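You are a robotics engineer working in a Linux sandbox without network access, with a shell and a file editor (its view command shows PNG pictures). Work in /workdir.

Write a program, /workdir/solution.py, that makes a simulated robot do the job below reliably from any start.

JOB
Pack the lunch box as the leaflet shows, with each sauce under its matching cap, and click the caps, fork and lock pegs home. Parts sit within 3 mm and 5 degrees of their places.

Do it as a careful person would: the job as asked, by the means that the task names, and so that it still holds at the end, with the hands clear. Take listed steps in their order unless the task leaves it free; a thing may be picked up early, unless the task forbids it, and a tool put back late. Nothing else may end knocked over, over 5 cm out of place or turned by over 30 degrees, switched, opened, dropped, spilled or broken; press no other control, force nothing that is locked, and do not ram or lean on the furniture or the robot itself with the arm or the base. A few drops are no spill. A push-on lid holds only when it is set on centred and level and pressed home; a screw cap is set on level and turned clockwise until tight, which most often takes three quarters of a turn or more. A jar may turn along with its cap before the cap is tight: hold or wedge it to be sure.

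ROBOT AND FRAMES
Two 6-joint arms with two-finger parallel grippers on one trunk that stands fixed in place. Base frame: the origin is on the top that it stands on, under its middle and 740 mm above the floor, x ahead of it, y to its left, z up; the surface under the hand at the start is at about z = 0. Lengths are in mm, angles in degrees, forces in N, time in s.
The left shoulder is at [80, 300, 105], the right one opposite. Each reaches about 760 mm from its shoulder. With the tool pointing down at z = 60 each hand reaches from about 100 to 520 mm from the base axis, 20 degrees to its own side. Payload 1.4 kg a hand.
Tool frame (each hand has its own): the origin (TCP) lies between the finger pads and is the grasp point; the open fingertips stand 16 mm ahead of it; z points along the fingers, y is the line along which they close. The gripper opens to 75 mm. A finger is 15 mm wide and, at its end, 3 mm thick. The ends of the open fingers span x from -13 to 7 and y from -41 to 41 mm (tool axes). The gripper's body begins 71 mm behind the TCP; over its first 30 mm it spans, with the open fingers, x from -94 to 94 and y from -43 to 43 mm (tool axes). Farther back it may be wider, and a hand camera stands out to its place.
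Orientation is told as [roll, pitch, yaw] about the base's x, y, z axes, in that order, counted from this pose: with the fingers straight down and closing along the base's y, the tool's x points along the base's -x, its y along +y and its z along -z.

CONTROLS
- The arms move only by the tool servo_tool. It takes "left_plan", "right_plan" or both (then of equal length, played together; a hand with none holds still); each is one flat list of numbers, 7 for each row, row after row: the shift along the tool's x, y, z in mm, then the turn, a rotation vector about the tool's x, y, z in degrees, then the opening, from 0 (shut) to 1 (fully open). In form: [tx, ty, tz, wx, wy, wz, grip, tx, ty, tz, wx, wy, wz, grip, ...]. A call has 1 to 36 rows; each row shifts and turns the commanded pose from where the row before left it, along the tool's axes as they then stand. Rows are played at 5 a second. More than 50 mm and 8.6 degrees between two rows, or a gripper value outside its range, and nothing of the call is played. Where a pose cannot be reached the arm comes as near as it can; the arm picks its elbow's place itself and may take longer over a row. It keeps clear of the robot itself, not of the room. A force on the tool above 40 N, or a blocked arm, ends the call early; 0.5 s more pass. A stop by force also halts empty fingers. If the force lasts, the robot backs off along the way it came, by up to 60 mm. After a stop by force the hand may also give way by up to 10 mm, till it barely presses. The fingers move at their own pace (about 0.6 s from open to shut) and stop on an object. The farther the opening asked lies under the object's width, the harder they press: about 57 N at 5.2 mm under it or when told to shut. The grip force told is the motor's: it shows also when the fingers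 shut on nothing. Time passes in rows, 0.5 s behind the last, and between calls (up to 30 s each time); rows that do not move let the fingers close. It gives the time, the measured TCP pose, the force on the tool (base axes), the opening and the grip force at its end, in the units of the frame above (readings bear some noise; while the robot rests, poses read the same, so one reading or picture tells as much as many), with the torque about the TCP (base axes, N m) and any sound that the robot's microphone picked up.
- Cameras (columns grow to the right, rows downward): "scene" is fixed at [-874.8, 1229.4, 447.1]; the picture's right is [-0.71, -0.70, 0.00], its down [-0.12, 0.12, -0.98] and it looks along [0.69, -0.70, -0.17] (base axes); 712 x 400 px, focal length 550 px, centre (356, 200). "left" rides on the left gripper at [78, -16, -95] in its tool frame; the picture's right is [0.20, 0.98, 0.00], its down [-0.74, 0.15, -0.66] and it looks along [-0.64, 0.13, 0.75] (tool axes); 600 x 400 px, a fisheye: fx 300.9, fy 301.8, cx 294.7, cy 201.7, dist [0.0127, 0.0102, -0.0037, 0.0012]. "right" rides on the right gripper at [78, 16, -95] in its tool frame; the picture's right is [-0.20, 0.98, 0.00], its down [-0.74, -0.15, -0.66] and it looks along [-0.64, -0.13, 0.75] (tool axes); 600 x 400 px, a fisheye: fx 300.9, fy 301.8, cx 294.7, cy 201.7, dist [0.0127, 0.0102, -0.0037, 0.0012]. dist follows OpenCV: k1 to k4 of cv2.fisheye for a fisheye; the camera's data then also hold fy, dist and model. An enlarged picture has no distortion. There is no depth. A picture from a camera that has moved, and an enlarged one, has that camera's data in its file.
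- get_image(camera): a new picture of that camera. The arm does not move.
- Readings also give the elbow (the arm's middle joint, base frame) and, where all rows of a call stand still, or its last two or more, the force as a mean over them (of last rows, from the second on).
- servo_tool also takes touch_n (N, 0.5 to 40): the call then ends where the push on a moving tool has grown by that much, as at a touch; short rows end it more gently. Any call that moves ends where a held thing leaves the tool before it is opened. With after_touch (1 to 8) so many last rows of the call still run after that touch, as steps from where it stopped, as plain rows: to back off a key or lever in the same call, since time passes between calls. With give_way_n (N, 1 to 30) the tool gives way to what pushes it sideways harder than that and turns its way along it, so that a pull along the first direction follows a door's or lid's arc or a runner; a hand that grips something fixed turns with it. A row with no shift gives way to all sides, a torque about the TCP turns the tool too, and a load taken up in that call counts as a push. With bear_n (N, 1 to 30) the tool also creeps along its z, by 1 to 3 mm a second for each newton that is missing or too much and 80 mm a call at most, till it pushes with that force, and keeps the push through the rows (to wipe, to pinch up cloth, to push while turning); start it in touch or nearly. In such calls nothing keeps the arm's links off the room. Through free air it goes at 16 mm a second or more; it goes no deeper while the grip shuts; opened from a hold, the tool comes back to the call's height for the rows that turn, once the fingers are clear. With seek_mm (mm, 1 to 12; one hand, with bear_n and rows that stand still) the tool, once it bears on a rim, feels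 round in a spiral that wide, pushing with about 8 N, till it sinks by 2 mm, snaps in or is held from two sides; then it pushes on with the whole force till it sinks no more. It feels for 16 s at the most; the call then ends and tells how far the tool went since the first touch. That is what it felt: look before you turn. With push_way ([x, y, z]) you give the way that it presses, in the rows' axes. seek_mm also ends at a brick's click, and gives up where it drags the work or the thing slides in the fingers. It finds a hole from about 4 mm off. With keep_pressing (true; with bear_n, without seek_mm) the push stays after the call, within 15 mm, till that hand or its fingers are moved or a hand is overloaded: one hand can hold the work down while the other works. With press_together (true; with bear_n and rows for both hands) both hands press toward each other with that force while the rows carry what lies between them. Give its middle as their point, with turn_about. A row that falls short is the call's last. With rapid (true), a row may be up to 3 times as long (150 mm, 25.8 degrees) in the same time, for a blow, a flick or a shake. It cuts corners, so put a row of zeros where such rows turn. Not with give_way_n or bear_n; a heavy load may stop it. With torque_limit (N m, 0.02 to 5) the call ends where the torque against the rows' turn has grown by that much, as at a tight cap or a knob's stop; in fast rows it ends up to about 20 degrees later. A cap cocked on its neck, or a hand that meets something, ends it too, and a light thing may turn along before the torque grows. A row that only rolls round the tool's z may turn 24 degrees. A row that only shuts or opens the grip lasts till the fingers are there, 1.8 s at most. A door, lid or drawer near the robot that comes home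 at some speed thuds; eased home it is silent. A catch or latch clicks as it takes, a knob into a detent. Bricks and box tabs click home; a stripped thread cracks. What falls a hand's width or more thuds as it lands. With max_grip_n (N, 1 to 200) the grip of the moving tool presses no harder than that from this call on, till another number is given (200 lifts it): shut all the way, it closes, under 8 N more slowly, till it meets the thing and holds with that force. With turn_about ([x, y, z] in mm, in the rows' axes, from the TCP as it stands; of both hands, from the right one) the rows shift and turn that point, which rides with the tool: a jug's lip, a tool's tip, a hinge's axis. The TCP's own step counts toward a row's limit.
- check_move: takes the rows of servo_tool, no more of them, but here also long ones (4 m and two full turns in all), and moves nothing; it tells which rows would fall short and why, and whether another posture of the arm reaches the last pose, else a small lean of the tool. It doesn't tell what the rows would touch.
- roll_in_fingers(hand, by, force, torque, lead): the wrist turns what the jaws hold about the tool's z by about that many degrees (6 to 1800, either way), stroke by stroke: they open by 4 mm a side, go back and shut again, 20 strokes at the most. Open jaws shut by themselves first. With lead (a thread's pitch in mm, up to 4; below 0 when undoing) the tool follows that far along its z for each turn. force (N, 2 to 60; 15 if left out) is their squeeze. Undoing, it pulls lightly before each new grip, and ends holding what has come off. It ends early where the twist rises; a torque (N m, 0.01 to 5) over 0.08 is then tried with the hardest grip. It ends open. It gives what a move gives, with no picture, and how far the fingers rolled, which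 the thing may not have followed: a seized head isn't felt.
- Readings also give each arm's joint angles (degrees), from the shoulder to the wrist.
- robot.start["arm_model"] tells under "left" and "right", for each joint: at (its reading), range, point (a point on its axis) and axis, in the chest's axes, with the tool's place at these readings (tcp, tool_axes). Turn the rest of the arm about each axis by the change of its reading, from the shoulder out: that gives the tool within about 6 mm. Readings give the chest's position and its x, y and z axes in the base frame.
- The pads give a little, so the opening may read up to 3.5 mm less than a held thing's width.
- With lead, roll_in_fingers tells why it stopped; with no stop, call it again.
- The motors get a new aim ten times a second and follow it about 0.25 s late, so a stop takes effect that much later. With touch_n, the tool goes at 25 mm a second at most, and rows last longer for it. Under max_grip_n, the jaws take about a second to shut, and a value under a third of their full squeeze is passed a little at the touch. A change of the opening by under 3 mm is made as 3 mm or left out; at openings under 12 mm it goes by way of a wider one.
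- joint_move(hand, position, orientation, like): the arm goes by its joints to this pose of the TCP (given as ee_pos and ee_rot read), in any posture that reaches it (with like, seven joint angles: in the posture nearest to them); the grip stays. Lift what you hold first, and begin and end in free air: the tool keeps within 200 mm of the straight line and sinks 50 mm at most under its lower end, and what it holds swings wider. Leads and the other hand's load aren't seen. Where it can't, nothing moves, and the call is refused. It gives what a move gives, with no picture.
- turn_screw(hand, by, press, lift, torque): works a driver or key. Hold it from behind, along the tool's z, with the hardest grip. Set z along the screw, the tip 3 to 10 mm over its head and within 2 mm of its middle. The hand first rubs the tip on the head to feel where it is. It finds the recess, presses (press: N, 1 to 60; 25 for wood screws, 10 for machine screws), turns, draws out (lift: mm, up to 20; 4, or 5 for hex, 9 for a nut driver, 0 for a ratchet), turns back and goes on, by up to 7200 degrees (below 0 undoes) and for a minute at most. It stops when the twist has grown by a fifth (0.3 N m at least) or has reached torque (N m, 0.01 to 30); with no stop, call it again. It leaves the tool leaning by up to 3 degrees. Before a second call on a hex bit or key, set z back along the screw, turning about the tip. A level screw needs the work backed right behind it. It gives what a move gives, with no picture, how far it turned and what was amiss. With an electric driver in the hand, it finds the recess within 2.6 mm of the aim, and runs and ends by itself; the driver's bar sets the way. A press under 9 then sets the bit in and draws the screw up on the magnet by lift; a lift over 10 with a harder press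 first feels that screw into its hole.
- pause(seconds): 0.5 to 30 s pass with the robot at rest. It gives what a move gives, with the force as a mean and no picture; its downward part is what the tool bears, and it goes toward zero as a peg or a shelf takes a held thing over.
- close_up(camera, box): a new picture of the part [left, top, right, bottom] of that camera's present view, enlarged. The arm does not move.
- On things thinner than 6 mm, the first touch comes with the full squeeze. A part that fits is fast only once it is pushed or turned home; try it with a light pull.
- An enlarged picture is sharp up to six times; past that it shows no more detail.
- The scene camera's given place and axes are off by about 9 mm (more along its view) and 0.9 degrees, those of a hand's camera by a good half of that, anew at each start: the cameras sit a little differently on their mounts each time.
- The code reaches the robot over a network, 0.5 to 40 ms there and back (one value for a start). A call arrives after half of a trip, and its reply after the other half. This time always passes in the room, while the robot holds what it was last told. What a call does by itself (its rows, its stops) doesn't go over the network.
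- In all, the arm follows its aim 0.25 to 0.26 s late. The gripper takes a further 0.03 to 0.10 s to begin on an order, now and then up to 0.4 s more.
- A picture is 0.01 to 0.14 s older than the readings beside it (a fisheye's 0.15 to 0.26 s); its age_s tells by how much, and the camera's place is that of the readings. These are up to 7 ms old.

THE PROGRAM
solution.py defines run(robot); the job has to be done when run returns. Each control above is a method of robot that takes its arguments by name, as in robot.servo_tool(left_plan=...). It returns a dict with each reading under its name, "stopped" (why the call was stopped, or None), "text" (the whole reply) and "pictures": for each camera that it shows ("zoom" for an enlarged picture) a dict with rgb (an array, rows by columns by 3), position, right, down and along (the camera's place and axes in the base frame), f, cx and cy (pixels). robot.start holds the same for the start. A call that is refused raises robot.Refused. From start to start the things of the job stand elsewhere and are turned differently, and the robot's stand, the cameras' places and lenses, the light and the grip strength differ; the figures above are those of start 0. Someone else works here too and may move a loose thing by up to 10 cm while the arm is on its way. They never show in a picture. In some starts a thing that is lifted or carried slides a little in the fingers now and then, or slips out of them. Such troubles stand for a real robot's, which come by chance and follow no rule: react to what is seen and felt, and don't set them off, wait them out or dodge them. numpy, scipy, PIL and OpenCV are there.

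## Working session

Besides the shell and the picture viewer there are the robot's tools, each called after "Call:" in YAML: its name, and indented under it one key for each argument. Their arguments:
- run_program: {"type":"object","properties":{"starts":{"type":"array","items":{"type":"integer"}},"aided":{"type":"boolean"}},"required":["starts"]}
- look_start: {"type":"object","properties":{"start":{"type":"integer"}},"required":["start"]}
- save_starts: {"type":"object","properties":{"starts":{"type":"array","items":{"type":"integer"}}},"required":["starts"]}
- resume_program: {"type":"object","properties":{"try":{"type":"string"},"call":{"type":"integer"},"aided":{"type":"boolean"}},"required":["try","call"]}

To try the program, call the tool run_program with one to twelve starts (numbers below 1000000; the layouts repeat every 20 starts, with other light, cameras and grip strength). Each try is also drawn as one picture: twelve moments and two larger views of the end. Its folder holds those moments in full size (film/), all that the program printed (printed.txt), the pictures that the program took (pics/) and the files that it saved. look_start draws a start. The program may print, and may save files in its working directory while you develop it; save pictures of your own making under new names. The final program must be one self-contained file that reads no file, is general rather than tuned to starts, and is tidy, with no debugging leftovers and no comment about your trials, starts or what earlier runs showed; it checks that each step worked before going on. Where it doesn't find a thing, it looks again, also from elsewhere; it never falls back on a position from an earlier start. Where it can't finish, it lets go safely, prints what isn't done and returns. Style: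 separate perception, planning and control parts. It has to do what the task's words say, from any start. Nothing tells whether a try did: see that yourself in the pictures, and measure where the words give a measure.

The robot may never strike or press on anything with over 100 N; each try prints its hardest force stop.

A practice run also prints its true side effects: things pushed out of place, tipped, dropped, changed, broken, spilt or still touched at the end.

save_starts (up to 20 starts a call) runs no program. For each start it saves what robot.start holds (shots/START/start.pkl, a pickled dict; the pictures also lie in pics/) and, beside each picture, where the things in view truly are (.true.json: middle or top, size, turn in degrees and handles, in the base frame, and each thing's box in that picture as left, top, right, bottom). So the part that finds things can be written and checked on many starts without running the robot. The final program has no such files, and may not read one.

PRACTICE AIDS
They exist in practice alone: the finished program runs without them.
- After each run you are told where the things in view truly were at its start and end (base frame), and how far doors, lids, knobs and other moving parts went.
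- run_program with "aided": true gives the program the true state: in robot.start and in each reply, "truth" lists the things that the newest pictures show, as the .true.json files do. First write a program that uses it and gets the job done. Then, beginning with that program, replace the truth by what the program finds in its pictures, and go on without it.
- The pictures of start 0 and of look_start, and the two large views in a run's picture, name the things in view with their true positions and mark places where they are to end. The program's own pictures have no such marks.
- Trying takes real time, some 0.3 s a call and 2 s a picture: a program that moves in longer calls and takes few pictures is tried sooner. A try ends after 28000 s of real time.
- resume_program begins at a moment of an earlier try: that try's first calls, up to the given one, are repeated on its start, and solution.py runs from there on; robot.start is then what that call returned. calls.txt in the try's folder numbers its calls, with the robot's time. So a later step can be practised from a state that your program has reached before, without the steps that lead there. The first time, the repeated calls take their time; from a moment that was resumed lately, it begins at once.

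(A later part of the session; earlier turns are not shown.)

```bash
cd /workdir && cat src/a_geometry.py src/b_models.py
```

```text
"""Packs the lunch box as its leaflet shows.

Lengths are in mm, angles in degrees and forces in N. A pose is a 4 x 4 matrix.
The file has five parts: geometry and models, perception, planning, control, and the job.
"""
import itertools
from dataclasses import dataclass
from functools import lru_cache

import cv2
import numpy as np
from scipy.linalg import block_diag
from scipy.spatial import ConvexHull
from scipy.spatial.transform import Rotation

# ======================================================================================
# Geometry
# ======================================================================================


def turn(vector):
    """Rotation matrix of a rotation vector."""
    return cv2.Rodrigues(np.radians(np.asarray(vector, float)))[0]


def turn_of(matrix):
    """Rotation vector of a rotation matrix."""
    return np.degrees(Rotation.from_matrix(matrix).as_rotvec())


def pose(place=(0, 0, 0), axes=np.eye(3)):
    frame = np.eye(4)
    frame[:3, :3], frame[:3, 3] = axes, place
    return frame


def flat_pose(x, y, z, yaw=0.0):
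    return pose((x, y, z), turn((0, 0, yaw)))


def pose_of(six):
    return pose(six[:3], turn(six[3:6]))


def six_of(frame):
    return np.r_[frame[:3, 3], turn_of(frame[:3, :3])]


def inverse(frame):
    return pose(-frame[:3, :3].T @ frame[:3, 3], frame[:3, :3].T)


def carry(frame, points):
    return np.asarray(points, float) @ frame[:3, :3].T + frame[:3, 3]


def shifted(frame, shift):
    """The pose moved along the base's axes."""
    return pose(frame[:3, 3] + shift, frame[:3, :3])


def adjoint(frame):
    """Takes a small shift and turn, given in the axes of frame, to the axes that frame is given in."""
    axes = frame[:3, :3]
    return np.block([[axes, np.radians(np.cross(frame[:3, 3], axes.T).T)], [np.zeros((3, 3)), axes]])


def yaw_of(frame):
    return np.degrees(np.arctan2(frame[1, 0], frame[0, 0]))


def tilt_of(frame):
    return np.degrees(np.arccos(np.clip(frame[2, 2], -1, 1)))


def wrap(angle, period=360.0):
    return (angle + period / 2) % period - period / 2


def apart(one, other, distance, angle):
    """Whether two poses differ by more than this distance or this turn about the upright."""
    return np.linalg.norm(one[:3, 3] - other[:3, 3]) > distance or abs(wrap(yaw_of(one) - yaw_of(other))) > angle


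def ramp(value, low, high):
    return np.clip((value - low) / (high - low), 0, 1)


def slopes(function, count, step=0.01):
    """Derivatives of a vector function of count numbers, at zero."""
    middle = function(np.zeros(count))
    return np.array([(function(row) - middle) / step for row in np.eye(count) * step]).T


class Solid:
    """A convex body, the hull of the given corners. One without a colour only hides things."""

    def __init__(self, corners, colour=None, flat=False):
        self.corners, self.colour, self.flat = np.asarray(corners, float), colour, flat
        hull = ConvexHull(self.corners)
        self.middle = self.corners[hull.vertices].mean(0)
        self.radius = np.linalg.norm(self.corners - self.middle, axis=1).max()
        self.faces = hull.equations
        self.planes = np.unique(hull.equations.round(5), axis=0)
        face, side = np.nonzero(np.arange(len(hull.simplices))[:, None] < hull.neighbors)
        self.between = np.c_[face, hull.neighbors[face, side]]
        self.edges = np.c_[hull.simplices[face, (side + 1) % 3], hull.simplices[face, (side + 2) % 3]]

    def moved(self, frame):
        return Solid(carry(frame, self.corners), self.colour, self.flat)

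    def outline(self, eye, spacing):
        """Points on the outline seen from eye, spacing radians apart, and the outward way at each."""
        front = self.faces[:, :3] @ eye + self.faces[:, 3] > 0
        edges = self.edges[front[self.between[:, 0]] != front[self.between[:, 1]]]
        if not len(edges):
            return np.zeros((0, 3)), np.zeros((0, 3))
        a, b = self.corners[edges[:, 0]] - eye, self.corners[edges[:, 1]] - eye
        out = np.cross(a, b)
        span = np.linalg.norm(out, axis=1)
        out *= (-np.sign(out @ (self.middle - eye)) / (span + 1e-9))[:, None]
        span = np.arctan2(span, (a * b).sum(1))
        ends = np.cumsum(span)
        at = np.arange(spacing / 2, ends[-1], spacing)
        edge = np.searchsorted(ends, at)
        share = ((ends[edge] - at) / span[edge])[:, None]
        return eye + a[edge] * share + b[edge] * (1 - share), out[edge]

    def entry(self, eye, points):
        """How far toward each point (1 at the point) a ray from eye enters; inf where it misses."""
        rays, centre = points - eye, self.middle - eye
        near_by = (rays @ centre) ** 2 >= (centre @ centre - self.radius ** 2) * (rays ** 2).sum(1)
        result = np.full(len(points), np.inf)
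        if near_by.any():
            above = self.planes[:, :3] @ eye + self.planes[:, 3]
            rate = rays[near_by] @ self.planes[:, :3].T
            cross = -above / np.where(np.abs(rate) < 1e-9, 1e-9, rate)
            near = np.where(rate < 0, cross, 0).max(1).clip(0)
            far = np.where(rate >= 0, cross, np.inf).min(1)
            result[near_by] = np.where(near < far, near, np.inf)
        return result

    def distance(self, points):
        """How far each point lies outside the farthest face; below zero inside."""
        return (points @ self.planes[:, :3].T + self.planes[:, 3]).max(1)


def level(ring, z):
    return np.c_[ring, np.full(len(ring), z)]


def rounded(x0, x1, y0, y1, radius):
    angles = np.linspace(0, np.pi / 2, 5)
    centres = [(x1 - radius, y1 - radius), (x0 + radius, y1 - radius),
               (x0 + radius, y0 + radius), (x1 - radius, y0 + radius)]
    return np.concatenate([centre + radius * np.c_[np.cos(angles + i * np.pi / 2), np.sin(angles + i * np.pi / 2)]
                           for i, centre in enumerate(centres)])


def block(x0, x1, y0, y1, z0, z1, colour=None, radius=0.0, bevel=0.0, flat=False):
    """An upright block with rounded corners and bevelled top and bottom edges."""
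    (x0, x1), (y0, y1) = sorted((x0, x1)), sorted((y0, y1))
    rings = [level(rounded(x0 + cut, x1 - cut, y0 + cut, y1 - cut, max(radius - cut, 0)), z)
             for cut, z in ((bevel, z0), (0, z0 + bevel), (0, z1 - bevel), (bevel, z1))]
    return Solid(np.concatenate(rings), colour, flat)


def lathe(profile, colour=None, x=0.0, y=0.0, flat=False):
    """An upright round body from pairs of radius and height."""
    angles = np.arange(28) * 2 * np.pi / 28
    ring = np.c_[np.cos(angles), np.sin(angles)]
    return Solid(np.concatenate([level((x, y) + radius * ring, z) for radius, z in profile]), colour, flat)


def disc(radius, z, colour, x=0.0, y=0.0):
    """A round patch on a level face."""
    return lathe([(radius, z - 0.05), (radius, z)], colour, x, y, flat=True)


# ======================================================================================
# Models: the arms
# ======================================================================================

SIDES = {"left": 1, "right": -1}
JOINT_RANGE = np.array([[-148, 173], [-88, 118], [2, 175], [-88, 88], [2, 178], [-118, 118]])
FLANGE = pose((166.3, 0, -44), [[0, 0, 1], [0, 1, 0], [-1, 0, 0]])
DOWN = pose(axes=np.diag([-1.0, 1.0, -1.0]))
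FULL_OPENING = 75.0


def shoulder(side):
    return np.array([60.0, 300.0 * side, 105.0])


def chain(side, angles):
    """The tool's pose at these joint angles, and the frame and axis of each joint."""
    links = [(shoulder(side), (0, 0, -side), 0), ((20, 0, 0), (0, 1, 0), 0), ((0, 0, 264), (0, 1, 0), 90),
             ((245, 0, 60), (0, 1, 0), 0), ((74.05, 0, 0), (0, 0, side), 90), ((0, 0, 0), (-side, 0, 0), 0)]
    frame, joints = np.eye(4), []
    for (place, axis, zero), angle in zip(links, angles):
        frame = frame @ pose(place, turn(np.multiply(axis, angle - zero)))
        joints.append((frame, np.array(axis, float)))
    return frame @ FLANGE, joints


def joints_for(side, tools):
    """Joint angles for one tool pose or an array of them; nan beyond the arm's length."""
    x, y, z = (tools[..., :3, i] for i in range(3))
    wrist = tools[..., :3, 3] - 166.3 * z - 44.0 * x - shoulder(side)
    azimuth = np.arctan2(wrist[..., 1], wrist[..., 0])
    left = np.stack([-np.sin(azimuth), np.cos(azimuth), 0 * azimuth], -1)
    pitch = np.arctan2(-z[..., 2], z[..., 0] * left[..., 1] - z[..., 1] * left[..., 0])
    out = np.hypot(wrist[..., 0], wrist[..., 1]) - 20 - 74.05 * np.cos(pitch)
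    up = wrist[..., 2] + 74.05 * np.sin(pitch)
    span = np.hypot(out, up)
    cosine = (264 ** 2 + span ** 2 - 245 ** 2 - 60 ** 2) / (2 * 264 * span)
    upper = np.arctan2(out, up) - np.arccos(np.where(np.abs(cosine) < 1, cosine, np.nan))
    fore = np.arctan2(264 * np.cos(upper) - up, out - 264 * np.sin(upper)) + np.arctan2(60, 245)
    yaw = np.arcsin((z * left).sum(-1))
    roll = np.arctan2(-(x * left).sum(-1), (y * left).sum(-1))
    return np.degrees(np.stack([-side * azimuth, upper, np.pi / 2 + fore - upper, pitch - fore,
                                np.pi / 2 + side * yaw, side * roll], -1))


def camera_mount(side):
    along, right = np.array([-0.643, 0.133 * side, 0.754]), np.array([0.2026 * side, 0.979, 0])
    along /= np.linalg.norm(along)
    down = np.cross(along, right) / np.linalg.norm(np.cross(along, right))
    return pose((77.9, -16.1 * side, -94.7), np.c_[np.cross(down, along), down, along])


@dataclass(eq=False)
class Shape:
    """The solids whose outlines show in a picture, and those that take up room if they are others."""
    looks: list
    bulk: list = None
    overlap: tuple = ()  # two of the looks that show only where they overlap

    def __post_init__(self):
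        self.bulk = self.bulk or [solid for solid in self.looks if not solid.flat]
        self.corners = np.concatenate([solid.corners for solid in self.bulk])
        self.radius = np.linalg.norm(self.corners[:, :2], axis=1).max()
        self.height = self.corners[:, 2].max()


# Cross-sections of a finger in the tool's axes: z, its two edges in x, and its thickness.
FINGER = [(16, -4, 4.4, 2.8), (15, -5.3, 5.4, 3), (5, -14.6, 5.4, 4.7), (-3, -21.6, 5.4, 6.2),
          (-10, -27.8, 5.4, 7.1), (-23, -39.6, 5.4, 12.2), (-43, -87.6, 5.4, 20.6), (-53, -93.6, 5.4, 24.7)]


def finger_sections(opening):
    """The four corners of each cross-section of each finger."""
    sections = []
    for z, back, front, thickness in FINGER:
        inner = max(0, -0.066 * z)
        sections.append([(front, inner, z), (front, thickness, z), (back, inner, z),
                         (back, inner + 0.7 * (thickness - inner), z)])
    one = np.array(sections) + (0, opening / 2, 0)
    return np.array([one, one * (1, -1, 1)])


@lru_cache(maxsize=64)
def hand_shape(opening):
    fingers = [Solid(np.r_[a, b], "dark") for finger in finger_sections(opening) for a, b in zip(finger, finger[1:])]
    return Shape(fingers, fingers + [block(-130, 6.4, -90, 90, -120, -48), block(-80, 6.4, -40, 40, -260, -120)])


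@lru_cache(maxsize=None)
def hand_points(opening):
    """Points along the edges of the fingers and under the gripper's body."""
    edges = [np.linspace(a, b, int((a[0, 2] - b[0, 2]) / 2) + 2).reshape(-1, 3)
             for finger in finger_sections(opening) for a, b in zip(finger, finger[1:])]
    body = np.mgrid[-94:105:8j, -43:43:4j, -71:-71:1j].reshape(3, -1).T
    return np.concatenate(edges + [body])


# ======================================================================================
# Models: the things. Each has its origin in the middle of its foot and its length along x.
# ======================================================================================

BOTH = (1, -1)


@dataclass(eq=False)
class Kind:
    """A sort of thing; turned by its period it is the same again, and a round one has none."""
    name: str
    shape: Shape
    period: float
    mark: tuple = None  # a colour, and the height at which its middle has that colour
    vagueness: float = 1.0  # how loosely its outline follows the model
    rest: float = 0.0  # the height of the rests that it may lie on
    in_hand: Shape = None  # how it looks in the fingers, if they squeeze or shade it


def walls(x, y, thickness, z0, z1, colour):
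    return ([block(s * x, s * (x - thickness), -y + 3, y - 3, z0, z1, colour) for s in BOTH]
            + [block(-x + 3, x - 3, s * y, s * (y - thickness), z0, z1, colour) for s in BOTH])


def tray_shape():
    rings = [level(rounded(-145 + cut, 145 - cut, -130 + cut, 130 - cut, 12 - cut), z) for cut, z in ((1.7, 0), (0, 11), (1, 12.3))]
    return Shape([Solid(np.concatenate(rings), "grey")],
                 walls(144, 129, 3, 1, 13, "grey") + [block(-142, 142, -127, 127, 1, 4, "grey", 10)])


def box_shape():
    rings = [level(rounded(-95 + cut, 95 - cut, -75 + cut, 75 - cut, 9.9 - cut), z)
             for cut, z in ((4.7, 0), (0, 4.7), (0, 65.3), (0.7, 66))]
    ears = [block(-14.9, 14.9, s * 73, s * 98.9, 56.3, 66, "teal") for s in BOTH]
    holes = [disc(4.5, 66, "hole", 0, s * 88) for s in BOTH]
    ribs = [block(s * 86, s * 92, -1, 11, 4, 54, "teal") for s in BOTH] + [block(47, 59, -72, -66, 4, 54, "teal")]
    shell = walls(95, 75, 3, 4.7, 66, "teal") + [block(-91, 91, -71, 71, 0.7, 4, "teal", 6)]
    return Shape([Solid(np.concatenate(rings), "teal")] + ears + holes, shell + ears + ribs)


def ice_pack_shape():
    lobe = block(29.7, 77.7, -23.5, 23.5, 0, 16, None, 6.4, 1.5).corners
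    neck = [(x, s * (y - cut), z) for x, y in ((19.9, 14.5), (29.7, 23.5)) for s in BOTH
            for cut, z in ((1.5, 0), (0, 1.5), (0, 14.5), (1.5, 16))]
    lobes = [Solid(np.r_[lobe[lobe[:, 0] > 60], neck] * (s, 1, 1), "blue") for s in BOTH]
    return Shape(lobes + [block(-23, 23, -14.5, 14.5, 0, 16, "blue", 0, 1.5)])


def wrap_shape(width):
    def piece(colour, *profile):
        angles = np.arange(20) * np.pi / 10
        return Solid([(x, width / 2 * size * np.cos(a), 16 + 16 * size * np.sin(a)) for x, size in profile for a in angles], colour)
    return Shape([piece("red", (-6, 1), (6, 1))] + [piece("white", (6 * s, 1), (36 * s, 1)) for s in BOTH]
                 + [piece("green", (36 * s, 0.97), (60 * s, 0.97), (67.7 * s, 0.78)) for s in BOTH])


def divider_shape(length, held=False):
    plate, handle = (-length / 2, length / 2, -2.05, 2.05), (-14.7, 14.7, -5.8, 5.8)
    tops = [] if held else [block(*plate, 50.7, 50.75, "white"), block(*handle, 50.5, 50.55, "white")]
    return Shape([block(*plate, 0, 50.7, "cream"), block(*handle, 36, 50.5, "cream")] + tops)


def pot_shape(colour):
    body = lathe([(16.3, 0), (18.1, 1.8), (17.9, 44)], "clear")
    if colour == "white":  # the wall does not change this colour
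        return Shape([disc(17.1, 38.5, colour), disc(17.6, 44, "rim"), body])
    return Shape([disc(17.1, 38.5, colour), disc(17.4, 44, colour), body], overlap=(0, 1))


def cap_shape(colour):
    profile = [(20.45, 0), (20.45, 11), (19.5, 12)]
    if colour == "white":  # in the shade its side is as grey as the tray
        return Shape([lathe(profile[1:], colour)], [lathe(profile)])
    return Shape([lathe(profile, colour)])


def shaker_shape():
    top = [(10.45, 33.8), (10.45, 45.7), (7.8, 49)]
    return Shape([lathe([(10.5, 12), (10.5, 34)], "pink"), lathe(top, "metal"), disc(8, 49, "metal")],
                 [lathe([(10.45, 0), (10.45, 33.8)], "pink"), lathe(top)])


def lid_shape():
    ears = [block(-14.8, 14.8, s * 73, s * 98.9, 9.2, 10.8, "white") for s in BOTH]
    fittings = [block(-31.7, 31.7, -3.3, 11.1, 10.8, 31, "teal", 3, 2.5), block(-18, 18, -51.6, -32.5, 10.8, 19.2, "teal")]
    looks = [block(-95, 95, -75, 75, 9.2, 10.8, "white", 10, 0.6)] + ears + fittings
    return Shape(looks + [disc(5, 10.8, "hole", 0, s * 88) for s in BOTH], looks + [block(-91, 91, -71, 71, 0, 9.2, None, 7)])


def fork_shape():
    def plate(*corners):
        return Solid([(x, y, z) for x, y in corners for z in (3, 3.7)], "green")
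    head = plate(*[(x, s * y) for x, y in ((21, 6.1), (32.2, 11.9), (44, 11.9)) for s in BOTH])
    tines = [plate((43, s * 11.9), (43, s * 5.9), (64, s * 10.2), (64, s * 8)) for s in BOTH]
    middle = plate((43, 3), (43, -3), (64, 1), (64, -1))
    return Shape([block(-63.8, 21.5, -5.7, 5.7, 0, 10.8, "green", 1.3, 1.3), head, middle] + tines)


def peg_shape():
    head = lathe([(7.85, 13.3), (8.85, 14.3), (8.85, 27.1), (6.4, 30)], "orange")
    return Shape([head], [head, lathe([(4.3, 0), (4.3, 13.3)])])


POT_RINGS = [(-68, -36), (-22, -36), (24, -36)]
SAUCES = {"red": "ketchup", "yellow": "mustard", "white": "mayo"}
TRAY = Kind("tray", tray_shape(), 180, vagueness=8)
BOX = Kind("lunch box", box_shape(), 180, ("teal", 30))
ICE_PACK = Kind("ice pack", ice_pack_shape(), 180, ("blue", 12))
WRAP = Kind("wrap", wrap_shape(37), 180, ("red", 28), 4, in_hand=wrap_shape(32))
LONG_DIVIDER = Kind("long divider", divider_shape(182), 180, ("white", 45), in_hand=divider_shape(182, True))
SHORT_DIVIDER = Kind("short divider", divider_shape(73), 180, ("white", 45), in_hand=divider_shape(73, True))
POTS = {colour: Kind(f"{sauce} pot", pot_shape(colour), 0, (colour, 38.5)) for colour, sauce in SAUCES.items()}
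CAPS = {colour: Kind(f"{colour} cap", cap_shape(colour), 0, (colour, 10)) for colour in SAUCES}
SHAKER = Kind("shaker", shaker_shape(), 0, ("pink", 20), 2)
LID = Kind("lid", lid_shape(), 360, ("teal", 25))
FORK = Kind("fork", fork_shape(), 360, ("green", 8), rest=7)
PEG = Kind("lock peg", peg_shape(), 0, ("orange", 23))
```

```bash
cd /workdir && cat src/c_vision.py
```

```text
# ======================================================================================
# Perception: pictures
# ======================================================================================

GAMMA = 1.8
# Each colour as log(red / green) and log(blue / green), and what its brightness counts for.
COLOURS = {
    "teal": (-0.85, 0.0, 0.0), "blue": (-0.7, 0.4, 0.0), "green": (-0.25, -0.8, 0.0),
    "red": (1.1, -0.05, 0.0), "orange": (0.6, -0.6, 0.0), "yellow": (0.2, -1.25, 0.0),
    "pink": (0.6, 0.25, 0.0), "grey": (0.0, 0.05, 0.0), "cream": (0.04, -0.13, 0.25),
    "white": (0.0, -0.05, 0.7), "dark": (0.0, 0.0, -0.7), "hole": (None, None, -0.7),
}


def unlikeness(rgb, colour):
    """How far each pixel is from the named colour. Only differences of it count for white and dark."""
    r, g, b = np.moveaxis(np.log(rgb + 12.0), -1, 0)
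    red, blue, light = COLOURS[colour]
    hue = 0 if red is None else np.hypot(r - g - red, b - g - blue)
    return hue - light * (g - (5.3 if light > 0 else 4.0))


def ends_colour(colour, inner, outer, shade=False):
    """From 0 to 1, how surely the colour ends between two pixels.

    Metal and clear plastic take on any colour; with shade, pale things may be darker than what is behind them.
    """
    if colour in ("metal", "clear", "rim"):
        return 0.7 * ramp(np.abs(np.log((inner + 12) / (outer + 12))).max(-1), 0.03, 0.2)
    if shade and colour in ("white", "cream"):
        neutral = ramp(-unlikeness(inner, "grey"), -0.6, -0.35)
        return np.maximum(ends_colour(colour, inner, outer), 0.8 * neutral * ends_colour("clear", inner, outer))
    inner, outer = unlikeness(inner, colour), unlikeness(outer, colour)
    return ramp(outer - inner, 0.03, 0.22) * ramp(-inner, -1.15, -0.6)


def colour_gains(picture):
    """Gains that take out a hand camera's colour cast, judged by the dark grey gripper."""
    pixels = picture["rgb"][300:395, 100:500].reshape(-1, 3).astype(float)
    brightness = pixels.sum(1)
    low, high = np.percentile(brightness, (10, 45))
    tint = pixels[(brightness >= low) & (brightness <= high)].mean(0)
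    return (tint[1] / tint) ** 0.7


class View:
    """A picture with its lens, its colours balanced by the given gains."""

    def __init__(self, picture, gains=(1, 1, 1)):
        light = cv2.GaussianBlur(picture["rgb"].astype(np.float32) ** GAMMA, (0, 0), 0.7)
        self.rgb = np.minimum(light ** (1 / GAMMA) * np.float32(gains), 255 * min(gains))
        self.focal = np.array([picture["f"], picture.get("fy", picture["f"])])
        self.centre = np.array([picture["cx"], picture["cy"]]) - 0.5
        self.bend = np.r_[picture["dist"][::-1], 1] if picture.get("model") == "fisheye" else None

    def pixels(self, points):
        """Where points in the camera's axes appear."""
        side, ahead = points[..., :2], points[..., 2]
        if self.bend is None:
            return self.centre + self.focal * side / np.maximum(ahead, 1e-3)[..., None]
        off = np.linalg.norm(side, axis=-1) + 1e-9
        angle = np.arctan2(off, ahead)
        bent = angle * np.polyval(self.bend, np.minimum(angle, 1.5) ** 2)
        return self.centre + self.focal * side * (bent / off)[..., None]

    def shows(self, pixels, margin=4):
        size = np.array(self.rgb.shape[1::-1])
        inside = ((pixels >= margin) & (pixels <= size - 1 - margin)).all(-1)
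        if self.bend is not None:
            inside &= np.linalg.norm(pixels - self.centre, axis=-1) < 322 - margin
        return inside

    def colours(self, pixels):
        pixels = pixels.astype(np.float32)
        return cv2.remap(self.rgb, pixels[..., 0], pixels[..., 1], cv2.INTER_LINEAR, borderMode=cv2.BORDER_REPLICATE)

    def covered(self, shapes, colour=None):
        """A mask of the pixels that the given (shape, frame) take up, or only their parts of one colour."""
        mask = np.zeros(self.rgb.shape[:2], np.uint8)
        for shape, frame in shapes:
            for solid in shape.bulk if colour is None else [s for s in shape.looks if s.colour == colour]:
                points = carry(frame, solid.outline(inverse(frame)[:3, 3], 0.01)[0])
                points = points[points[:, 2] > 0.2 * np.linalg.norm(points, axis=1)]
                if len(points) > 2:
                    cv2.fillConvexPoly(mask, cv2.convexHull(self.pixels(points).round().astype(np.int32)), 1)
        return cv2.dilate(mask, np.ones((5, 5), np.uint8)) > 0

    def borders(self, pixels, normals, colour, reach, shade, count=4):
        """For each pixel, the clearest places along its normal where the colour ends, and their worth."""
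        steps = np.arange(-reach - 3, reach + 3.1, 0.5)
        line = pixels[:, None] + steps[None, :, None] * normals[:, None]
        beside = 1.2 * (normals[:, ::-1] * (1, -1))[:, None]
        rgb = (self.colours(line - beside) + self.colours(line) + self.colours(line + beside)) / 3
        light = rgb ** GAMMA
        change = light[:, 7:-5] - light[:, 5:-7]
        grey = change.mean(-1)
        slope = np.sqrt(grey ** 2 + 3 * ((change - grey[..., None]) ** 2).mean(-1))
        contrast = slope / (GAMMA * ((light[:, :-12] + light[:, 12:]).mean(-1) / 2 + 1) ** (1 - 1 / GAMMA))
        inner, outer = (rgb[:, :-12] + rgb[:, 2:-10]) / 2, (rgb[:, 12:] + rgb[:, 10:-2]) / 2
        worth = ends_colour(colour, inner, outer, shade) * ramp(contrast, 1.0, 5)
        worth[:, 1:-1] *= (slope[:, 1:-1] >= slope[:, :-2]) & (slope[:, 1:-1] > slope[:, 2:])
        worth[:, [0, -1]] = 0
        best = np.argsort(-worth * contrast ** 0.3, axis=1)[:, :count].clip(1, slope.shape[1] - 2)
        row = np.arange(len(best))[:, None]
        before, at, after = slope[row, best - 1], slope[row, best], slope[row, best + 1]
        fine = (0.25 * (after - before) / np.maximum(2 * at - before - after, 1e-6)).clip(-0.25, 0.25)
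        contrast = contrast[row, best]
        worth = worth[row, best] * (contrast / (contrast.max(1, keepdims=True) + 1e-6)) ** 0.5
        return steps[6:-6][best] + fine, worth * (np.diff(best, axis=1, prepend=-1) != 0)


class Contour:
    """The visible outline of a shape at frame (camera axes); others lists (shape, frame) that may hide it."""

    def __init__(self, view, shape, frame, others=(), spacing=4.0, clipped=True):
        eye, drawn = inverse(frame)[:3, 3], shape.looks
        found = [solid.outline(eye, spacing / view.focal[0]) for solid in drawn]
        points, out = np.concatenate([f[0] for f in found]), np.concatenate([f[1] for f in found])
        owners = np.repeat(np.arange(len(drawn)), [len(f[0]) for f in found])
        keep = view.shows(view.pixels(carry(frame, points))) | (not clipped)
        points, out, owners = points[keep], out[keep], owners[keep]
        colours = np.array([solid.colour for solid in drawn])[owners]
        distance = np.linalg.norm(points - eye, axis=1)
        pixel = out * (distance / view.focal[0])[:, None]
        keep = np.ones(len(points), bool)
        for one, other in itertools.permutations(shape.overlap, 2):
            keep &= (owners != one) | np.isfinite(drawn[other].entry(eye, points))
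        for index, (other, there) in enumerate([(shape, frame), *others]):
            change = inverse(there) @ frame
            origin = carry(change, eye)
            outer = carry(change, points + pixel * (3.5 if index else 2.5))
            inner = carry(change, points - pixel * (3.5 if index else 0.5))
            for solid in other.bulk:
                alike = (colours == solid.colour) & (index == 0 or solid.colour != "clear")
                behind = solid.entry(origin, outer)
                keep &= ~(alike & np.isfinite(behind))
                if index or solid.colour != "clear":
                    keep &= alike & (index == 0) | (np.minimum(behind, solid.entry(origin, inner)) > 1 - 4.0 / distance)
        self.points, self.colours, self.owners = points[keep], colours[keep], owners[keep]
        self.scale = view.focal[0] / distance[keep]
        self.pixels = view.pixels(carry(frame, self.points))
        along = view.pixels(carry(frame, self.points + 1e-3 * np.cross(out[keep], self.points - eye))) - self.pixels
        across = view.pixels(carry(frame, self.points + 0.1 * out[keep])) - self.pixels
        normals = along[:, ::-1] * (1, -1) / (np.linalg.norm(along, axis=1)[:, None] + 1e-12)
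        self.normals = normals * np.sign((across * normals).sum(1))[:, None]

    def borders(self, view, reach, shade=True):
        offsets, worth = np.zeros((2, len(self.points), 4))
        for colour in set(self.colours):
            mine = self.colours == colour
            offsets[mine], worth[mine] = view.borders(self.pixels[mine], self.normals[mine], colour, reach, shade)
        return offsets, worth


@dataclass
class Match:
    """A correction of a thing's pose (in its own axes), and how well the outline bears it out."""
    change: np.ndarray
    prior: np.ndarray  # the covariance of the pose before
    spread: np.ndarray  # and after
    support: float = 0.0  # the share of the visible outline that was found
    length: float = 0.0  # its length
    weakest: float = 0.0  # that share among the parts that fix its place along x, or else along y
    in_view: float = 0.0  # the length of the visible outline
    surprise: float = 0.0  # the correction's square, measured by the prior

    def good(self):
        return self.support > 0.55 and self.length > 15 and self.surprise < 40

    def sure(self):
        return self.good() and self.support > 0.72 and self.surprise < 20

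    def evidence(self, prior):
        """The log-likelihood of what was seen, had the pose's covariance been prior."""
        inv = np.linalg.inv
        information, pull = inv(self.spread) - inv(self.prior), inv(self.spread) @ self.change
        return 0.5 * (pull @ inv(information + inv(prior)) @ pull - np.linalg.slogdet(np.eye(6) + prior @ information)[1])

    def beats(self, other):
        """Whether this match, made with more doubt than the other, explains the picture clearly better."""
        likelier = self.good() and self.evidence(self.prior) > self.evidence(other.prior) + 2.5
        return self.good() and self.support > other.support + (-0.02 if likelier else 0.1)


def guesses(rates, offsets, worth, spread, noise, count=120):
    """Pose corrections that each agree with a few borders drawn by chance."""
    dice = np.random.default_rng(len(rates))
    changes, spreads = np.zeros((count, len(spread))), np.tile(spread, (count, 1, 1))
    chance = worth.max(1) + 1e-6
    for _ in range(14):
        point = dice.choice(len(rates), count, p=chance / chance.sum())
        pull = np.einsum("hij,hj->hi", spreads, rates[point])
        variance = (pull * rates[point]).sum(1) + (2 * noise[point]) ** 2
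        miss = offsets[point] - (rates[point] * changes).sum(1)[:, None]
        odds = np.c_[worth[point] * np.exp(-0.5 * miss ** 2 / variance[:, None]), np.full(count, 0.05)]
        drawn = (odds.cumsum(1) < dice.random(count)[:, None] * odds.sum(1)[:, None]).sum(1)
        gain = pull * ((drawn < miss.shape[1]) / variance)[:, None]
        changes += gain * miss[np.arange(count), np.minimum(drawn, miss.shape[1] - 1)][:, None]
        spreads -= gain[:, :, None] * pull[:, None, :]
    return changes


def refine(changes, rates, offsets, worth, stiffness, noise, weight, widths):
    """Draws each correction toward the borders near it; gives them with their merits and information."""
    for width in widths:
        miss = offsets - (changes @ rates.T)[:, :, None]
        near = worth * np.exp(-0.5 * (miss / (width * noise[:, None])) ** 2)
        share = near / (near.sum(2, keepdims=True) + 0.15) * (weight / noise ** 2)[:, None]
        information = np.einsum("hn,ni,nj->hij", share.sum(2), rates, rates, optimize=True) + stiffness
        changes = np.linalg.solve(information, ((share * offsets).sum(2) @ rates)[..., None])[..., 0]
    merit = 2 * weight * np.log1p(near.max(2) / 0.15).sum(1) - 0.5 * ((changes @ stiffness) * changes).sum(1)
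    return changes, merit, information


def match(view, shape, frame, spread, others=(), shade=True):
    """Fits a thing's outline to the picture, starting from frame with the covariance spread."""
    prior = block_diag(spread, 1.0)
    stiffness, change = np.linalg.inv(prior), np.zeros(7)
    for widest in (45, 10, 4, 2.5):
        contour = Contour(view, shape, frame @ pose_of(change), others)
        if len(contour.points) < 8:
            return Match(np.zeros(6), spread, spread)
        rates = slopes(lambda step: (view.pixels(carry(frame @ pose_of(change[:6] + step), contour.points))
                                     * contour.normals).sum(1), 6)
        faint = np.isin(contour.colours, ("clear", "rim"))
        rates = np.c_[rates, np.hypot(0.25, 0.1 * contour.scale) * (1 + faint)]  # how much fatter it may look
        noise = np.hypot(0.3, 0.12 * contour.scale)
        doubt = np.sqrt(((rates @ prior) * rates).sum(1)).max()
        reach = np.ceil(np.clip(3 * doubt + 2, 2.5, widest))
        offsets, worth = contour.borders(view, reach, shade)
        offsets += (rates[:, :6] @ change[:6])[:, None]
        weight = min(0.5, 40 / len(rates))
        changes = change[None]
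        if reach > 4:
            changes = np.r_[changes, guesses(rates, offsets, worth, prior, noise)]
            changes, merit, _ = refine(changes, rates, offsets, worth, stiffness, noise, weight, (4,))
            changes = changes[np.argsort(-merit)[:12]]
        changes, merit, information = refine(changes, rates, offsets, worth, stiffness, noise, weight, (3, 2, 1.5, 1.5))
        change = changes[merit.argmax()]
    found = ((np.abs(offsets - (rates @ change)[:, None]) < 2.5 * noise[:, None]) & (worth > 0.15)).any(1)
    needed = np.where(faint, 0.25, 1.0)
    sideways, lengths = needed[:, None] * (rates[:, :2] / contour.scale[:, None]) ** 2, 4 * needed / contour.scale
    return Match(change[:6], spread, np.linalg.inv(information[merit.argmax()])[:6, :6], found @ needed / needed.sum(),
                 found @ lengths, (found @ sideways / (sideways.sum(0) + 1)).min(), lengths.sum(), change @ stiffness @ change)


def sample(layer, pixels):
    columns, rows = np.moveaxis(pixels.round().astype(int), -1, 0)
    return layer[rows.clip(0, layer.shape[0] - 1), columns.clip(0, layer.shape[1] - 1)]


def likely_poses(view, camera, kind, places, step, hands, known, count=5):
    """The upright poses on a grid of places at which the picture shows most of the kind's outline.

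    What the hands hide is left out, and so is colour that the known things account for.
    """
    to_camera, hidden = inverse(camera), view.covered(hands)
    colours = {solid.colour for solid in kind.shape.looks}
    taken = {colour: view.covered(known, colour) for colour in colours}
    if kind.mark:
        colour, height = kind.mark
        alike = cv2.dilate(((unlikeness(view.rgb, colour) < 0.75) & ~taken[colour]).astype(np.uint8), np.ones((3, 3), np.uint8))
        pixels = view.pixels(carry(to_camera, places + (0, 0, height)))
        places = places[view.shows(pixels) & (sample(alike, pixels) > 0)]
    turn_step = min(20, np.degrees(1.6 * step / kind.shape.radius))
    yaws = np.linspace(0, kind.period, int(kind.period / turn_step) + 1, endpoint=False)
    tiles = np.unique(places[:, :2] // (30 * step), axis=0, return_inverse=True)[1].ravel()
    scored = []
    for tile, yaw in itertools.product(set(tiles), yaws):
        spots = places[tiles == tile]
        frame = to_camera @ flat_pose(*spots.mean(0), yaw)
        whole = Contour(view, kind.shape, frame, spacing=max(3, kind.shape.radius / 10), clipped=False)
        if len(whole.points) < 8:
            continue
        pixels = view.pixels(carry(frame, whole.points) + ((spots - spots.mean(0)) @ camera[:3, :3])[:, None])
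        across = whole.normals * np.maximum(0.8 * step * whole.scale, 2)[:, None]
        visible = view.shows(pixels) & ~sample(hidden, pixels)
        worth = np.zeros(visible.shape)
        for colour in colours:
            mine = whole.colours == colour
            inner, outer = pixels[:, mine] - across[mine], pixels[:, mine] + across[mine]
            worth[:, mine] = ends_colour(colour, sample(view.rgb, inner), sample(view.rgb, outer))
            worth[:, mine] *= ~sample(taken[colour], inner)
        scores = (worth * visible).sum(1) / (0.75 * visible.sum(1) + 0.25 * visible.shape[1])
        scored += [(scores[i], spots[i], yaw) for i in np.argsort(-scores)[:10] if scores[i] > 0.25]
    best = []
    for _, spot, yaw in sorted(scored, key=lambda entry: -entry[0]):
        if len(best) < count and all(np.linalg.norm(spot - other) > 3 * step
                                     or abs(wrap(yaw - turned, kind.period or 360)) > 3 * turn_step for other, turned in best):
            best.append((spot, yaw))
    return [flat_pose(*spot, yaw) for spot, yaw in best]
```

```bash
cd /workdir && cat src/d_estimate.py src/f_control.py
```

```text
# ======================================================================================
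# Perception: where the arms and the things are
# ======================================================================================

# Doubts are standard deviations of a shift (x, y, z) and a turn (about x, y, z).
SLACK = np.array([0.5, 0.5, 0.5, 0.12, 0.12, 0.12])
PICTURE_DOUBT = np.array([0.1, 0.1, 0.1, 0.08, 0.08, 0.05])
BASE_BACKLASH = 0.12


class Belief:
    """A Kalman filter over the errors of all poses, the arms' own included."""

    def __init__(self):
        self.nodes, self.spread = [], np.zeros((0, 0))

    def enrol(self, node):
        self.nodes.append(node)
        self.spread = np.pad(self.spread, (0, 6))
        return slice(len(self.spread) - 6, len(self.spread))

    def between(self, camera, node):
        """How the errors move node as the camera sees it, and the covariance of that."""
        frame = node.pose
        rates = node.rates(frame) - camera.rates(frame)
        return rates, rates @ self.spread @ rates.T + np.diag((node.vagueness * PICTURE_DOUBT) ** 2)

    def learn(self, camera, node, found):
        """Takes in a match of node, whatever prior it was made with."""
        inv = np.linalg.inv
        rates, prior = self.between(camera, node)
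        after = inv(inv(found.spread) - inv(found.prior) + inv(prior))
        gain = self.spread @ rates.T @ inv(prior)
        change = after @ inv(found.spread) @ found.change
        goal = inverse(camera.pose) @ node.pose @ pose_of(rates @ gain @ change)
        for _ in range(3):
            for each in self.nodes:
                each.correct(gain[each.slot] @ change)
            change = six_of(inverse(node.pose) @ camera.pose @ goal)
        self.spread -= gain @ (prior - after) @ gain.T
        self.spread = (self.spread + self.spread.T) / 2


class Node:
    """An uncertain pose relative to a parent that carries it along, or to the base frame."""
    vagueness = 1.0

    def __init__(self, belief, parent, local, doubt):
        self.belief, self.slot = belief, belief.enrol(self)
        self.reset(parent, local, doubt)

    @property
    def pose(self):
        return self.parent.pose @ self.local if self.parent else self.local

    def own_rates(self, frame):
        return adjoint(inverse(frame) @ self.pose)

    def rates(self, frame):
        """How each error of the belief moves this node, in the axes of frame."""
        rates = self.parent.rates(frame) if self.parent else np.zeros((6, len(self.belief.spread)))
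        rates[:, self.slot] = self.own_rates(frame)
        return rates

    def correct(self, change):
        self.local = self.local @ pose_of(change)

    def reset(self, parent, local, doubt):
        self.parent, self.local = parent, local
        self.fade(0, doubt)

    def fade(self, share, doubt):
        """Keeps only a share of what was known of this error; the rest is new, with this doubt."""
        self.belief.spread[self.slot] *= share
        self.belief.spread[:, self.slot] *= share
        self.loosen(np.sqrt(1 - share ** 2) * np.array(doubt))

    def loosen(self, doubt, frame=None):
        """Adds doubt, given in the node's own axes or in those of frame."""
        spread = np.diag(doubt) if frame is None else adjoint(inverse(self.pose) @ frame) * doubt
        self.belief.spread[self.slot, self.slot] += spread @ spread.T

    def attach(self, parent):
        """Hands the node to another parent, where it is."""
        frame, change = self.pose, np.eye(len(self.belief.spread))
        change[self.slot] = self.rates(frame) - (parent.rates(frame) if parent else 0)
        self.belief.spread = change @ self.belief.spread @ change.T
        self.parent, self.local = parent, inverse(parent.pose) @ frame if parent else frame


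class Joints(Node):
    """An arm's joints; their errors are the offsets of their readings."""

    def __init__(self, belief, foot, side, angles):
        super().__init__(belief, foot, np.eye(4), (0.7, 1, 1, 3, 3, 4))
        self.side, self.angles, self.offsets, self.stand = side, angles, np.zeros(6), inverse(foot.local)
        self.correct(0)

    def own_rates(self, frame):
        root = inverse(frame) @ self.parent.pose @ self.stand
        return np.array([adjoint(root @ joint)[:, 3:] @ axis for joint, axis in self.axes]).T

    def correct(self, change):
        self.offsets = self.offsets + change
        tool, self.axes = chain(self.side, self.angles + self.offsets)
        self.local = self.stand @ tool


def angles_read(reply, name):
    axes = Rotation.from_euler("xyz", reply[f"{name}_ee_rot"], degrees=True).as_matrix()
    return joints_for(SIDES[name], pose(reply[f"{name}_ee_pos"], axes) @ DOWN)


class Hand:
    """Where an arm's tool and camera truly are, as far as readings and pictures tell."""

    def __init__(self, belief, name, start):
        self.name, self.side = name, SIDES[name]
        foot = Node(belief, None, pose(shoulder(self.side) * (1, 1, 0)), (10, 7, 6, 0.5, 1, 0.1))
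        self.joints = Joints(belief, foot, self.side, angles_read(start, name))
        self.flange = Node(belief, self.joints, np.eye(4), (0.3, 0.3, 2.5, 0.1, 0.1, 0.1))
        self.tool = Node(belief, self.flange, np.eye(4), SLACK)
        self.camera = Node(belief, self.tool, camera_mount(self.side), (3.5, 3.5, 6.5, 0.3, 0.3, 0.3))
        self.gains = colour_gains(start["pictures"][name])
        self.read(start)

    def read(self, reply):
        angles = angles_read(reply, self.name)
        angles[0] += np.clip(self.joints.angles[0] - angles[0], -BASE_BACKLASH, BASE_BACKLASH)
        share = np.exp(-np.linalg.norm(angles - self.joints.angles) / 40)
        self.joints.angles, self.opening = angles, reply[f"{self.name}_width"]
        self.joints.correct(0)
        self.tool.local = pose_of(share * six_of(self.tool.local))
        self.tool.fade(share, SLACK)

    @property
    def shape(self):
        return hand_shape(round(max(self.opening, 0) * 5) / 5)

    @property
    def root(self):
        """The base frame, as this arm's foot has it."""
        return self.joints.parent.pose @ self.joints.stand

    def angles_for(self, tools):
        """The readings at which the tool truly has these poses."""
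        flanges = inverse(self.root) @ tools @ inverse(self.flange.local @ self.tool.local)
        return joints_for(self.side, flanges) - self.joints.offsets

    def tool_at(self, angles):
        return self.root @ chain(self.side, angles + self.joints.offsets)[0] @ self.flange.local @ self.tool.local


class Thing(Node):
    """A thing of the job. It counts as found for as long as pictures bear out its pose."""

    def __init__(self, belief, kind):
        super().__init__(belief, None, np.eye(4), np.zeros(6))
        self.kind, self.name, self.vagueness, self.found = kind, kind.name, kind.vagueness, False

    @property
    def held(self):
        return self.parent is not None and not isinstance(self.parent, Thing)

    @property
    def shape(self):
        return self.held and self.kind.in_hand or self.kind.shape

    def lose(self):
        self.attach(None)
        self.found = False

    def spin(self, yaw):
        """Turns the frame of a thing that looks the same either way, and carries nothing."""
        change = np.eye(len(self.belief.spread))
        change[self.slot, self.slot] = adjoint(flat_pose(0, 0, 0, -yaw))
        self.belief.spread = change @ self.belief.spread @ change.T
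        self.local = self.local @ flat_pose(0, 0, 0, yaw)


class World:
    """The hands and the things, kept up to date from pictures."""

    def __init__(self, start):
        self.belief = Belief()
        self.hands = {name: Hand(self.belief, name, start) for name in SIDES}
        self.things = []

    def add(self, kind):
        self.things.append(Thing(self.belief, kind))
        return self.things[-1]

    def others(self, *left_out):
        return [thing for thing in self.things if thing.found and thing not in left_out]

    def floor(self, places):
        """The height of what lies under each place: a tray or the table."""
        height = np.zeros(len(places))
        for tray in self.others():
            if tray.kind is TRAY:
                inside = tray.shape.looks[0].distance(carry(inverse(tray.pose), level(places[:, :2], 7))) < 0
                height[inside] = 4
        return height

    def hand_shapes(self, camera):
        return [(hand.shape, inverse(camera.pose) @ hand.tool.pose) for hand in self.hands.values()]

    def thing_shapes(self, camera, left_out):
        return [(thing.shape, inverse(camera.pose) @ thing.pose) for thing in self.others(left_out)]

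    def sight(self, hand, view, thing):
        others = self.hand_shapes(hand.camera) + self.thing_shapes(hand.camera, thing)
        prior = self.belief.between(hand.camera, thing)[1]
        return match(view, thing.shape, inverse(hand.camera.pose) @ thing.pose, prior, others, shade=thing.found)

    def see_fingers(self, hand, view):
        """Learns how the camera sits on the hand from the outline of the fingers."""
        prior = self.belief.between(hand.camera, hand.tool)[1]
        found = match(view, hand.shape, inverse(hand.camera.local), prior)
        if found.support > 0.5:
            self.belief.learn(hand.camera, hand.tool, found)

    def see(self, hand, view, thing, shaken=None, repeated=False):
        """Updates a thing that is about where it is expected, or, if that fits better, off by the doubt shaken.

        A repeated view of the same kind tells nothing new unless the thing has moved.
        """
        before = self.belief.spread.copy()
        found = self.sight(hand, view, thing)
        if shaken is not None:
            thing.loosen(*shaken)
            again = self.sight(hand, view, thing)
            if again.beats(found):
                found, repeated = again, False
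            else:
                self.belief.spread = before
        if found.good() and not repeated:
            self.belief.learn(hand.camera, thing, found)
        return found

    def search(self, hand, view, thing, middle, radius, lowest=0):
        """Looks for an upright thing within radius of middle: on the table, or on a tray if lowest is above it."""
        known = thing.parent, thing.local, thing.found, self.belief.spread.copy()
        step = np.clip(thing.shape.radius / 16, 2.5, 10)
        places = np.mgrid[-radius:radius:step, -radius:radius:step].reshape(2, -1).T
        places = places[np.linalg.norm(places, axis=1) < radius] + middle[:2]
        before, thing.found = thing.pose, False
        places = level(places, self.floor(places))
        places = places[places[:, 2] >= lowest] + (0, 0, 0.75 * thing.kind.rest)
        frames = likely_poses(view, hand.camera.pose, thing.kind, places, step,
                              self.hand_shapes(hand.camera), self.thing_shapes(hand.camera, thing))
        rise, tilt, turns = 0.2 + 0.4 * thing.kind.rest, 12 / thing.shape.radius, bool(thing.kind.period)
        tried = []
        for frame in frames:
            turned = yaw_of(before) - yaw_of(frame)
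            frame = frame @ flat_pose(0, 0, 0, turned - wrap(turned, thing.kind.period) if turns else turned)
            thing.reset(None, frame, (step, step, rise, tilt, tilt, 6 * turns))
            found = self.sight(hand, view, thing)
            if found.sure() and found.weakest > 0.55 and found.length > 2 * thing.shape.radius:
                tried.append((found, frame))
        thing.parent, thing.local, thing.found, self.belief.spread = known
        if tried:
            found, frame = max(tried, key=lambda entry: entry[0].support + entry[0].weakest - 0.008 * entry[0].surprise)
            thing.reset(None, frame, (200, 200, rise, tilt, tilt, 60 * turns))
            self.belief.learn(hand.camera, thing, found)
            thing.found = True
        return bool(tried)

    def read_marks(self, hand, view, box):
        """The colours that mark the three rings, or None. Turns the box's frame so that they lie at -y."""
        camera = inverse(box.pose) @ hand.camera.pose
        hidden = view.covered(self.hand_shapes(hand.camera))
        for way in BOTH:
            spots = level(way * np.array(POT_RINGS), 4.5)
            pixels = view.pixels(carry(inverse(camera), spots))
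            blocked = np.min([solid.entry(camera[:3, 3], spots) for solid in box.shape.bulk], axis=0) < 1
            if (view.shows(pixels) & ~sample(hidden, pixels) & ~blocked).all():
                rgb = sample(view.rgb, pixels)
                colours = min(itertools.permutations(SAUCES), key=lambda order: sum(map(unlikeness, rgb, order)))
                if all(unlikeness(pixel, colour) < unlikeness(pixel, "teal") for pixel, colour in zip(rgb, colours)):
                    box.spin(90 - 90 * way)
                    return colours
        return None


# ======================================================================================
# Control
# ======================================================================================

FRICTION = np.array([0.21, 0.5, 0.42, 0.22, 0.19, 0.17])  # how far each joint trails its aim, degrees
STIFFNESS = np.array([1.4, 1.4, 1.4, 0.175, 0.175, 0.175])  # N m for each degree beyond that
MOST_ROWS = 36


class Trouble(Exception):
    """Something did not go as planned."""


class Stuck(Exception):
    """The job cannot go on."""


class Arm:
    """Moves one soft arm to true poses, aiming ahead of its joints' friction and sag."""

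    def __init__(self, robot, world, name):
        self.robot, self.world, self.name, self.hand = robot, world, name, world.hands[name]
        self.aim, self.sag = self.hand.joints.angles.copy(), np.zeros(6)
        self.opening, self.squeeze, self.reply, self.clicks = FULL_OPENING, 200.0, robot.start, 0

    @property
    def pose(self):
        return self.hand.tool.pose

    def send(self, aims, rest):
        """Plays one row for each set of joint aims, then rows at rest."""
        if len(aims):
            aims = [*np.linspace(self.aim, aims[0], int(np.abs(aims[0] - self.aim).sum() / 7) + 2)[1:], *aims[1:]]
        frames = [chain(self.hand.side, angles)[0] for angles in [self.aim, *aims]]
        rows = [six_of(inverse(a) @ b) for a, b in zip(frames, frames[1:])] + [np.zeros(6)] * rest
        rows = np.c_[np.array(rows), np.full(len(rows), self.opening / FULL_OPENING)]
        for first in range(0, len(rows), MOST_ROWS):
            plan = {f"{self.name}_plan": rows[first:first + MOST_ROWS].ravel().tolist()}
            self.reply = self.robot.servo_tool(**plan, max_grip_n=float(self.squeeze))
            for hand in self.world.hands.values():
                hand.read(self.reply)
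            self.clicks += any(sound in str(self.reply.get("heard")) for sound in ("click", "snap"))
            if self.reply["stopped"]:
                self.aim = self.hand.joints.angles.copy()
                raise Trouble(self.reply["stopped"])
            if "out of reach" in self.reply["text"]:
                self.aim = self.hand.joints.angles + self.sag
                raise Trouble(f"the {self.name} arm fell short")
        self.aim = aims[-1] if len(aims) else self.aim

    def follow(self, tools, pace, rest=2, free=True):
        """Takes the tool along these poses at pace mm a row. In free air it learns the arm's sag."""
        now = self.hand.joints.angles
        path = np.r_[now[None], self.hand.angles_for(np.asarray(tools))]
        if np.isnan(path).any():
            raise Trouble(f"the {self.name} arm cannot reach")
        path = path.clip(JOINT_RANGE[:, 0] + 1, JOINT_RANGE[:, 1] - 1)
        places = np.array([chain(self.hand.side, angles)[0][:3, 3] for angles in path])
        turns = np.abs(np.diff(path, axis=0))
        lengths = np.maximum(np.linalg.norm(np.diff(places, axis=0), axis=1) / pace, turns.sum(1) / min(pace / 2, 6))
        lengths = np.r_[0, np.cumsum(lengths + 1e-6)]
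        count = int(1.1 * lengths[-1]) + 1 + 2 * (lengths[-1] > 2)
        speeds = np.minimum(np.minimum(np.arange(count) + 1, count - np.arange(count)), 2.5)
        at = np.cumsum(speeds) / speeds.sum() * lengths[-1]
        path = np.array([np.interp(at, lengths, joint) for joint in path.T]).T
        path = np.where(np.abs(path - now).max(0) < 0.07, now, path)
        drag, aims = np.clip((self.aim - now - self.sag) / FRICTION, -1, 1), []
        for before, angles in zip(np.r_[now[None], path], path):
            drag = np.clip(drag + (angles - before) / 0.1, -1, 1)
            aims.append(angles + self.sag + FRICTION * drag)
        self.send(aims, rest)
        if free:
            self.sag = np.clip(self.sag + 0.7 * np.clip(path[-1] - self.hand.joints.angles, -1.5, 1.5), -5, 5)

    def glide(self, goal, pace=15.0, rest=2, free=True):
        self.follow(straight(self.pose, goal, 8), pace, rest, free)

    def travel(self, goal, height):
        self.follow(plan_travel(self.hand, goal, height), 30.0, 3)

    def settle(self, goal, within=0.6, tries=5, point=PAD):
        """Corrects the tool's pose until a point that it carries is within so many mm of where goal has it."""
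        for _ in range(tries):
            miss = six_of(inverse(goal @ point) @ self.pose @ point)
            if np.linalg.norm(miss[:3] * (1, 1, 0.5)) < within and np.abs(miss[3:]).max() < 0.7 * within:
                break
            self.glide(goal, 6.0, 1)

    def holds(self):
        return self.reply[f"{self.name}_finger_force"] > 1.2

    def grip(self, opening, squeeze=None, rest=2):
        self.opening, self.squeeze = min(opening, FULL_OPENING), squeeze or self.squeeze
        self.send([], rest)

    def press(self, force, point=PAD, rows=6):
        """Leans on what the tool touches with this force (base axes), through a point that it carries."""
        now = self.hand.joints.angles
        tool, joints = chain(self.hand.side, now)
        at = (tool @ point)[:3, 3]
        torques = np.array([frame[:3, :3] @ axis @ np.cross((at - frame[:3, 3]) / 1000, force) for frame, axis in joints])
        aim = now + self.sag + torques / STIFFNESS + FRICTION * np.clip(torques / STIFFNESS / FRICTION, -1, 1)
        rows = max(rows, int(np.abs(aim - self.aim).sum() / 4) + 1)
        self.send(np.linspace(self.aim, aim, rows + 1)[1:], 3)

    def picture(self):
        return View(self.robot.get_image(camera=self.name)["pictures"][self.name], self.hand.gains)
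```

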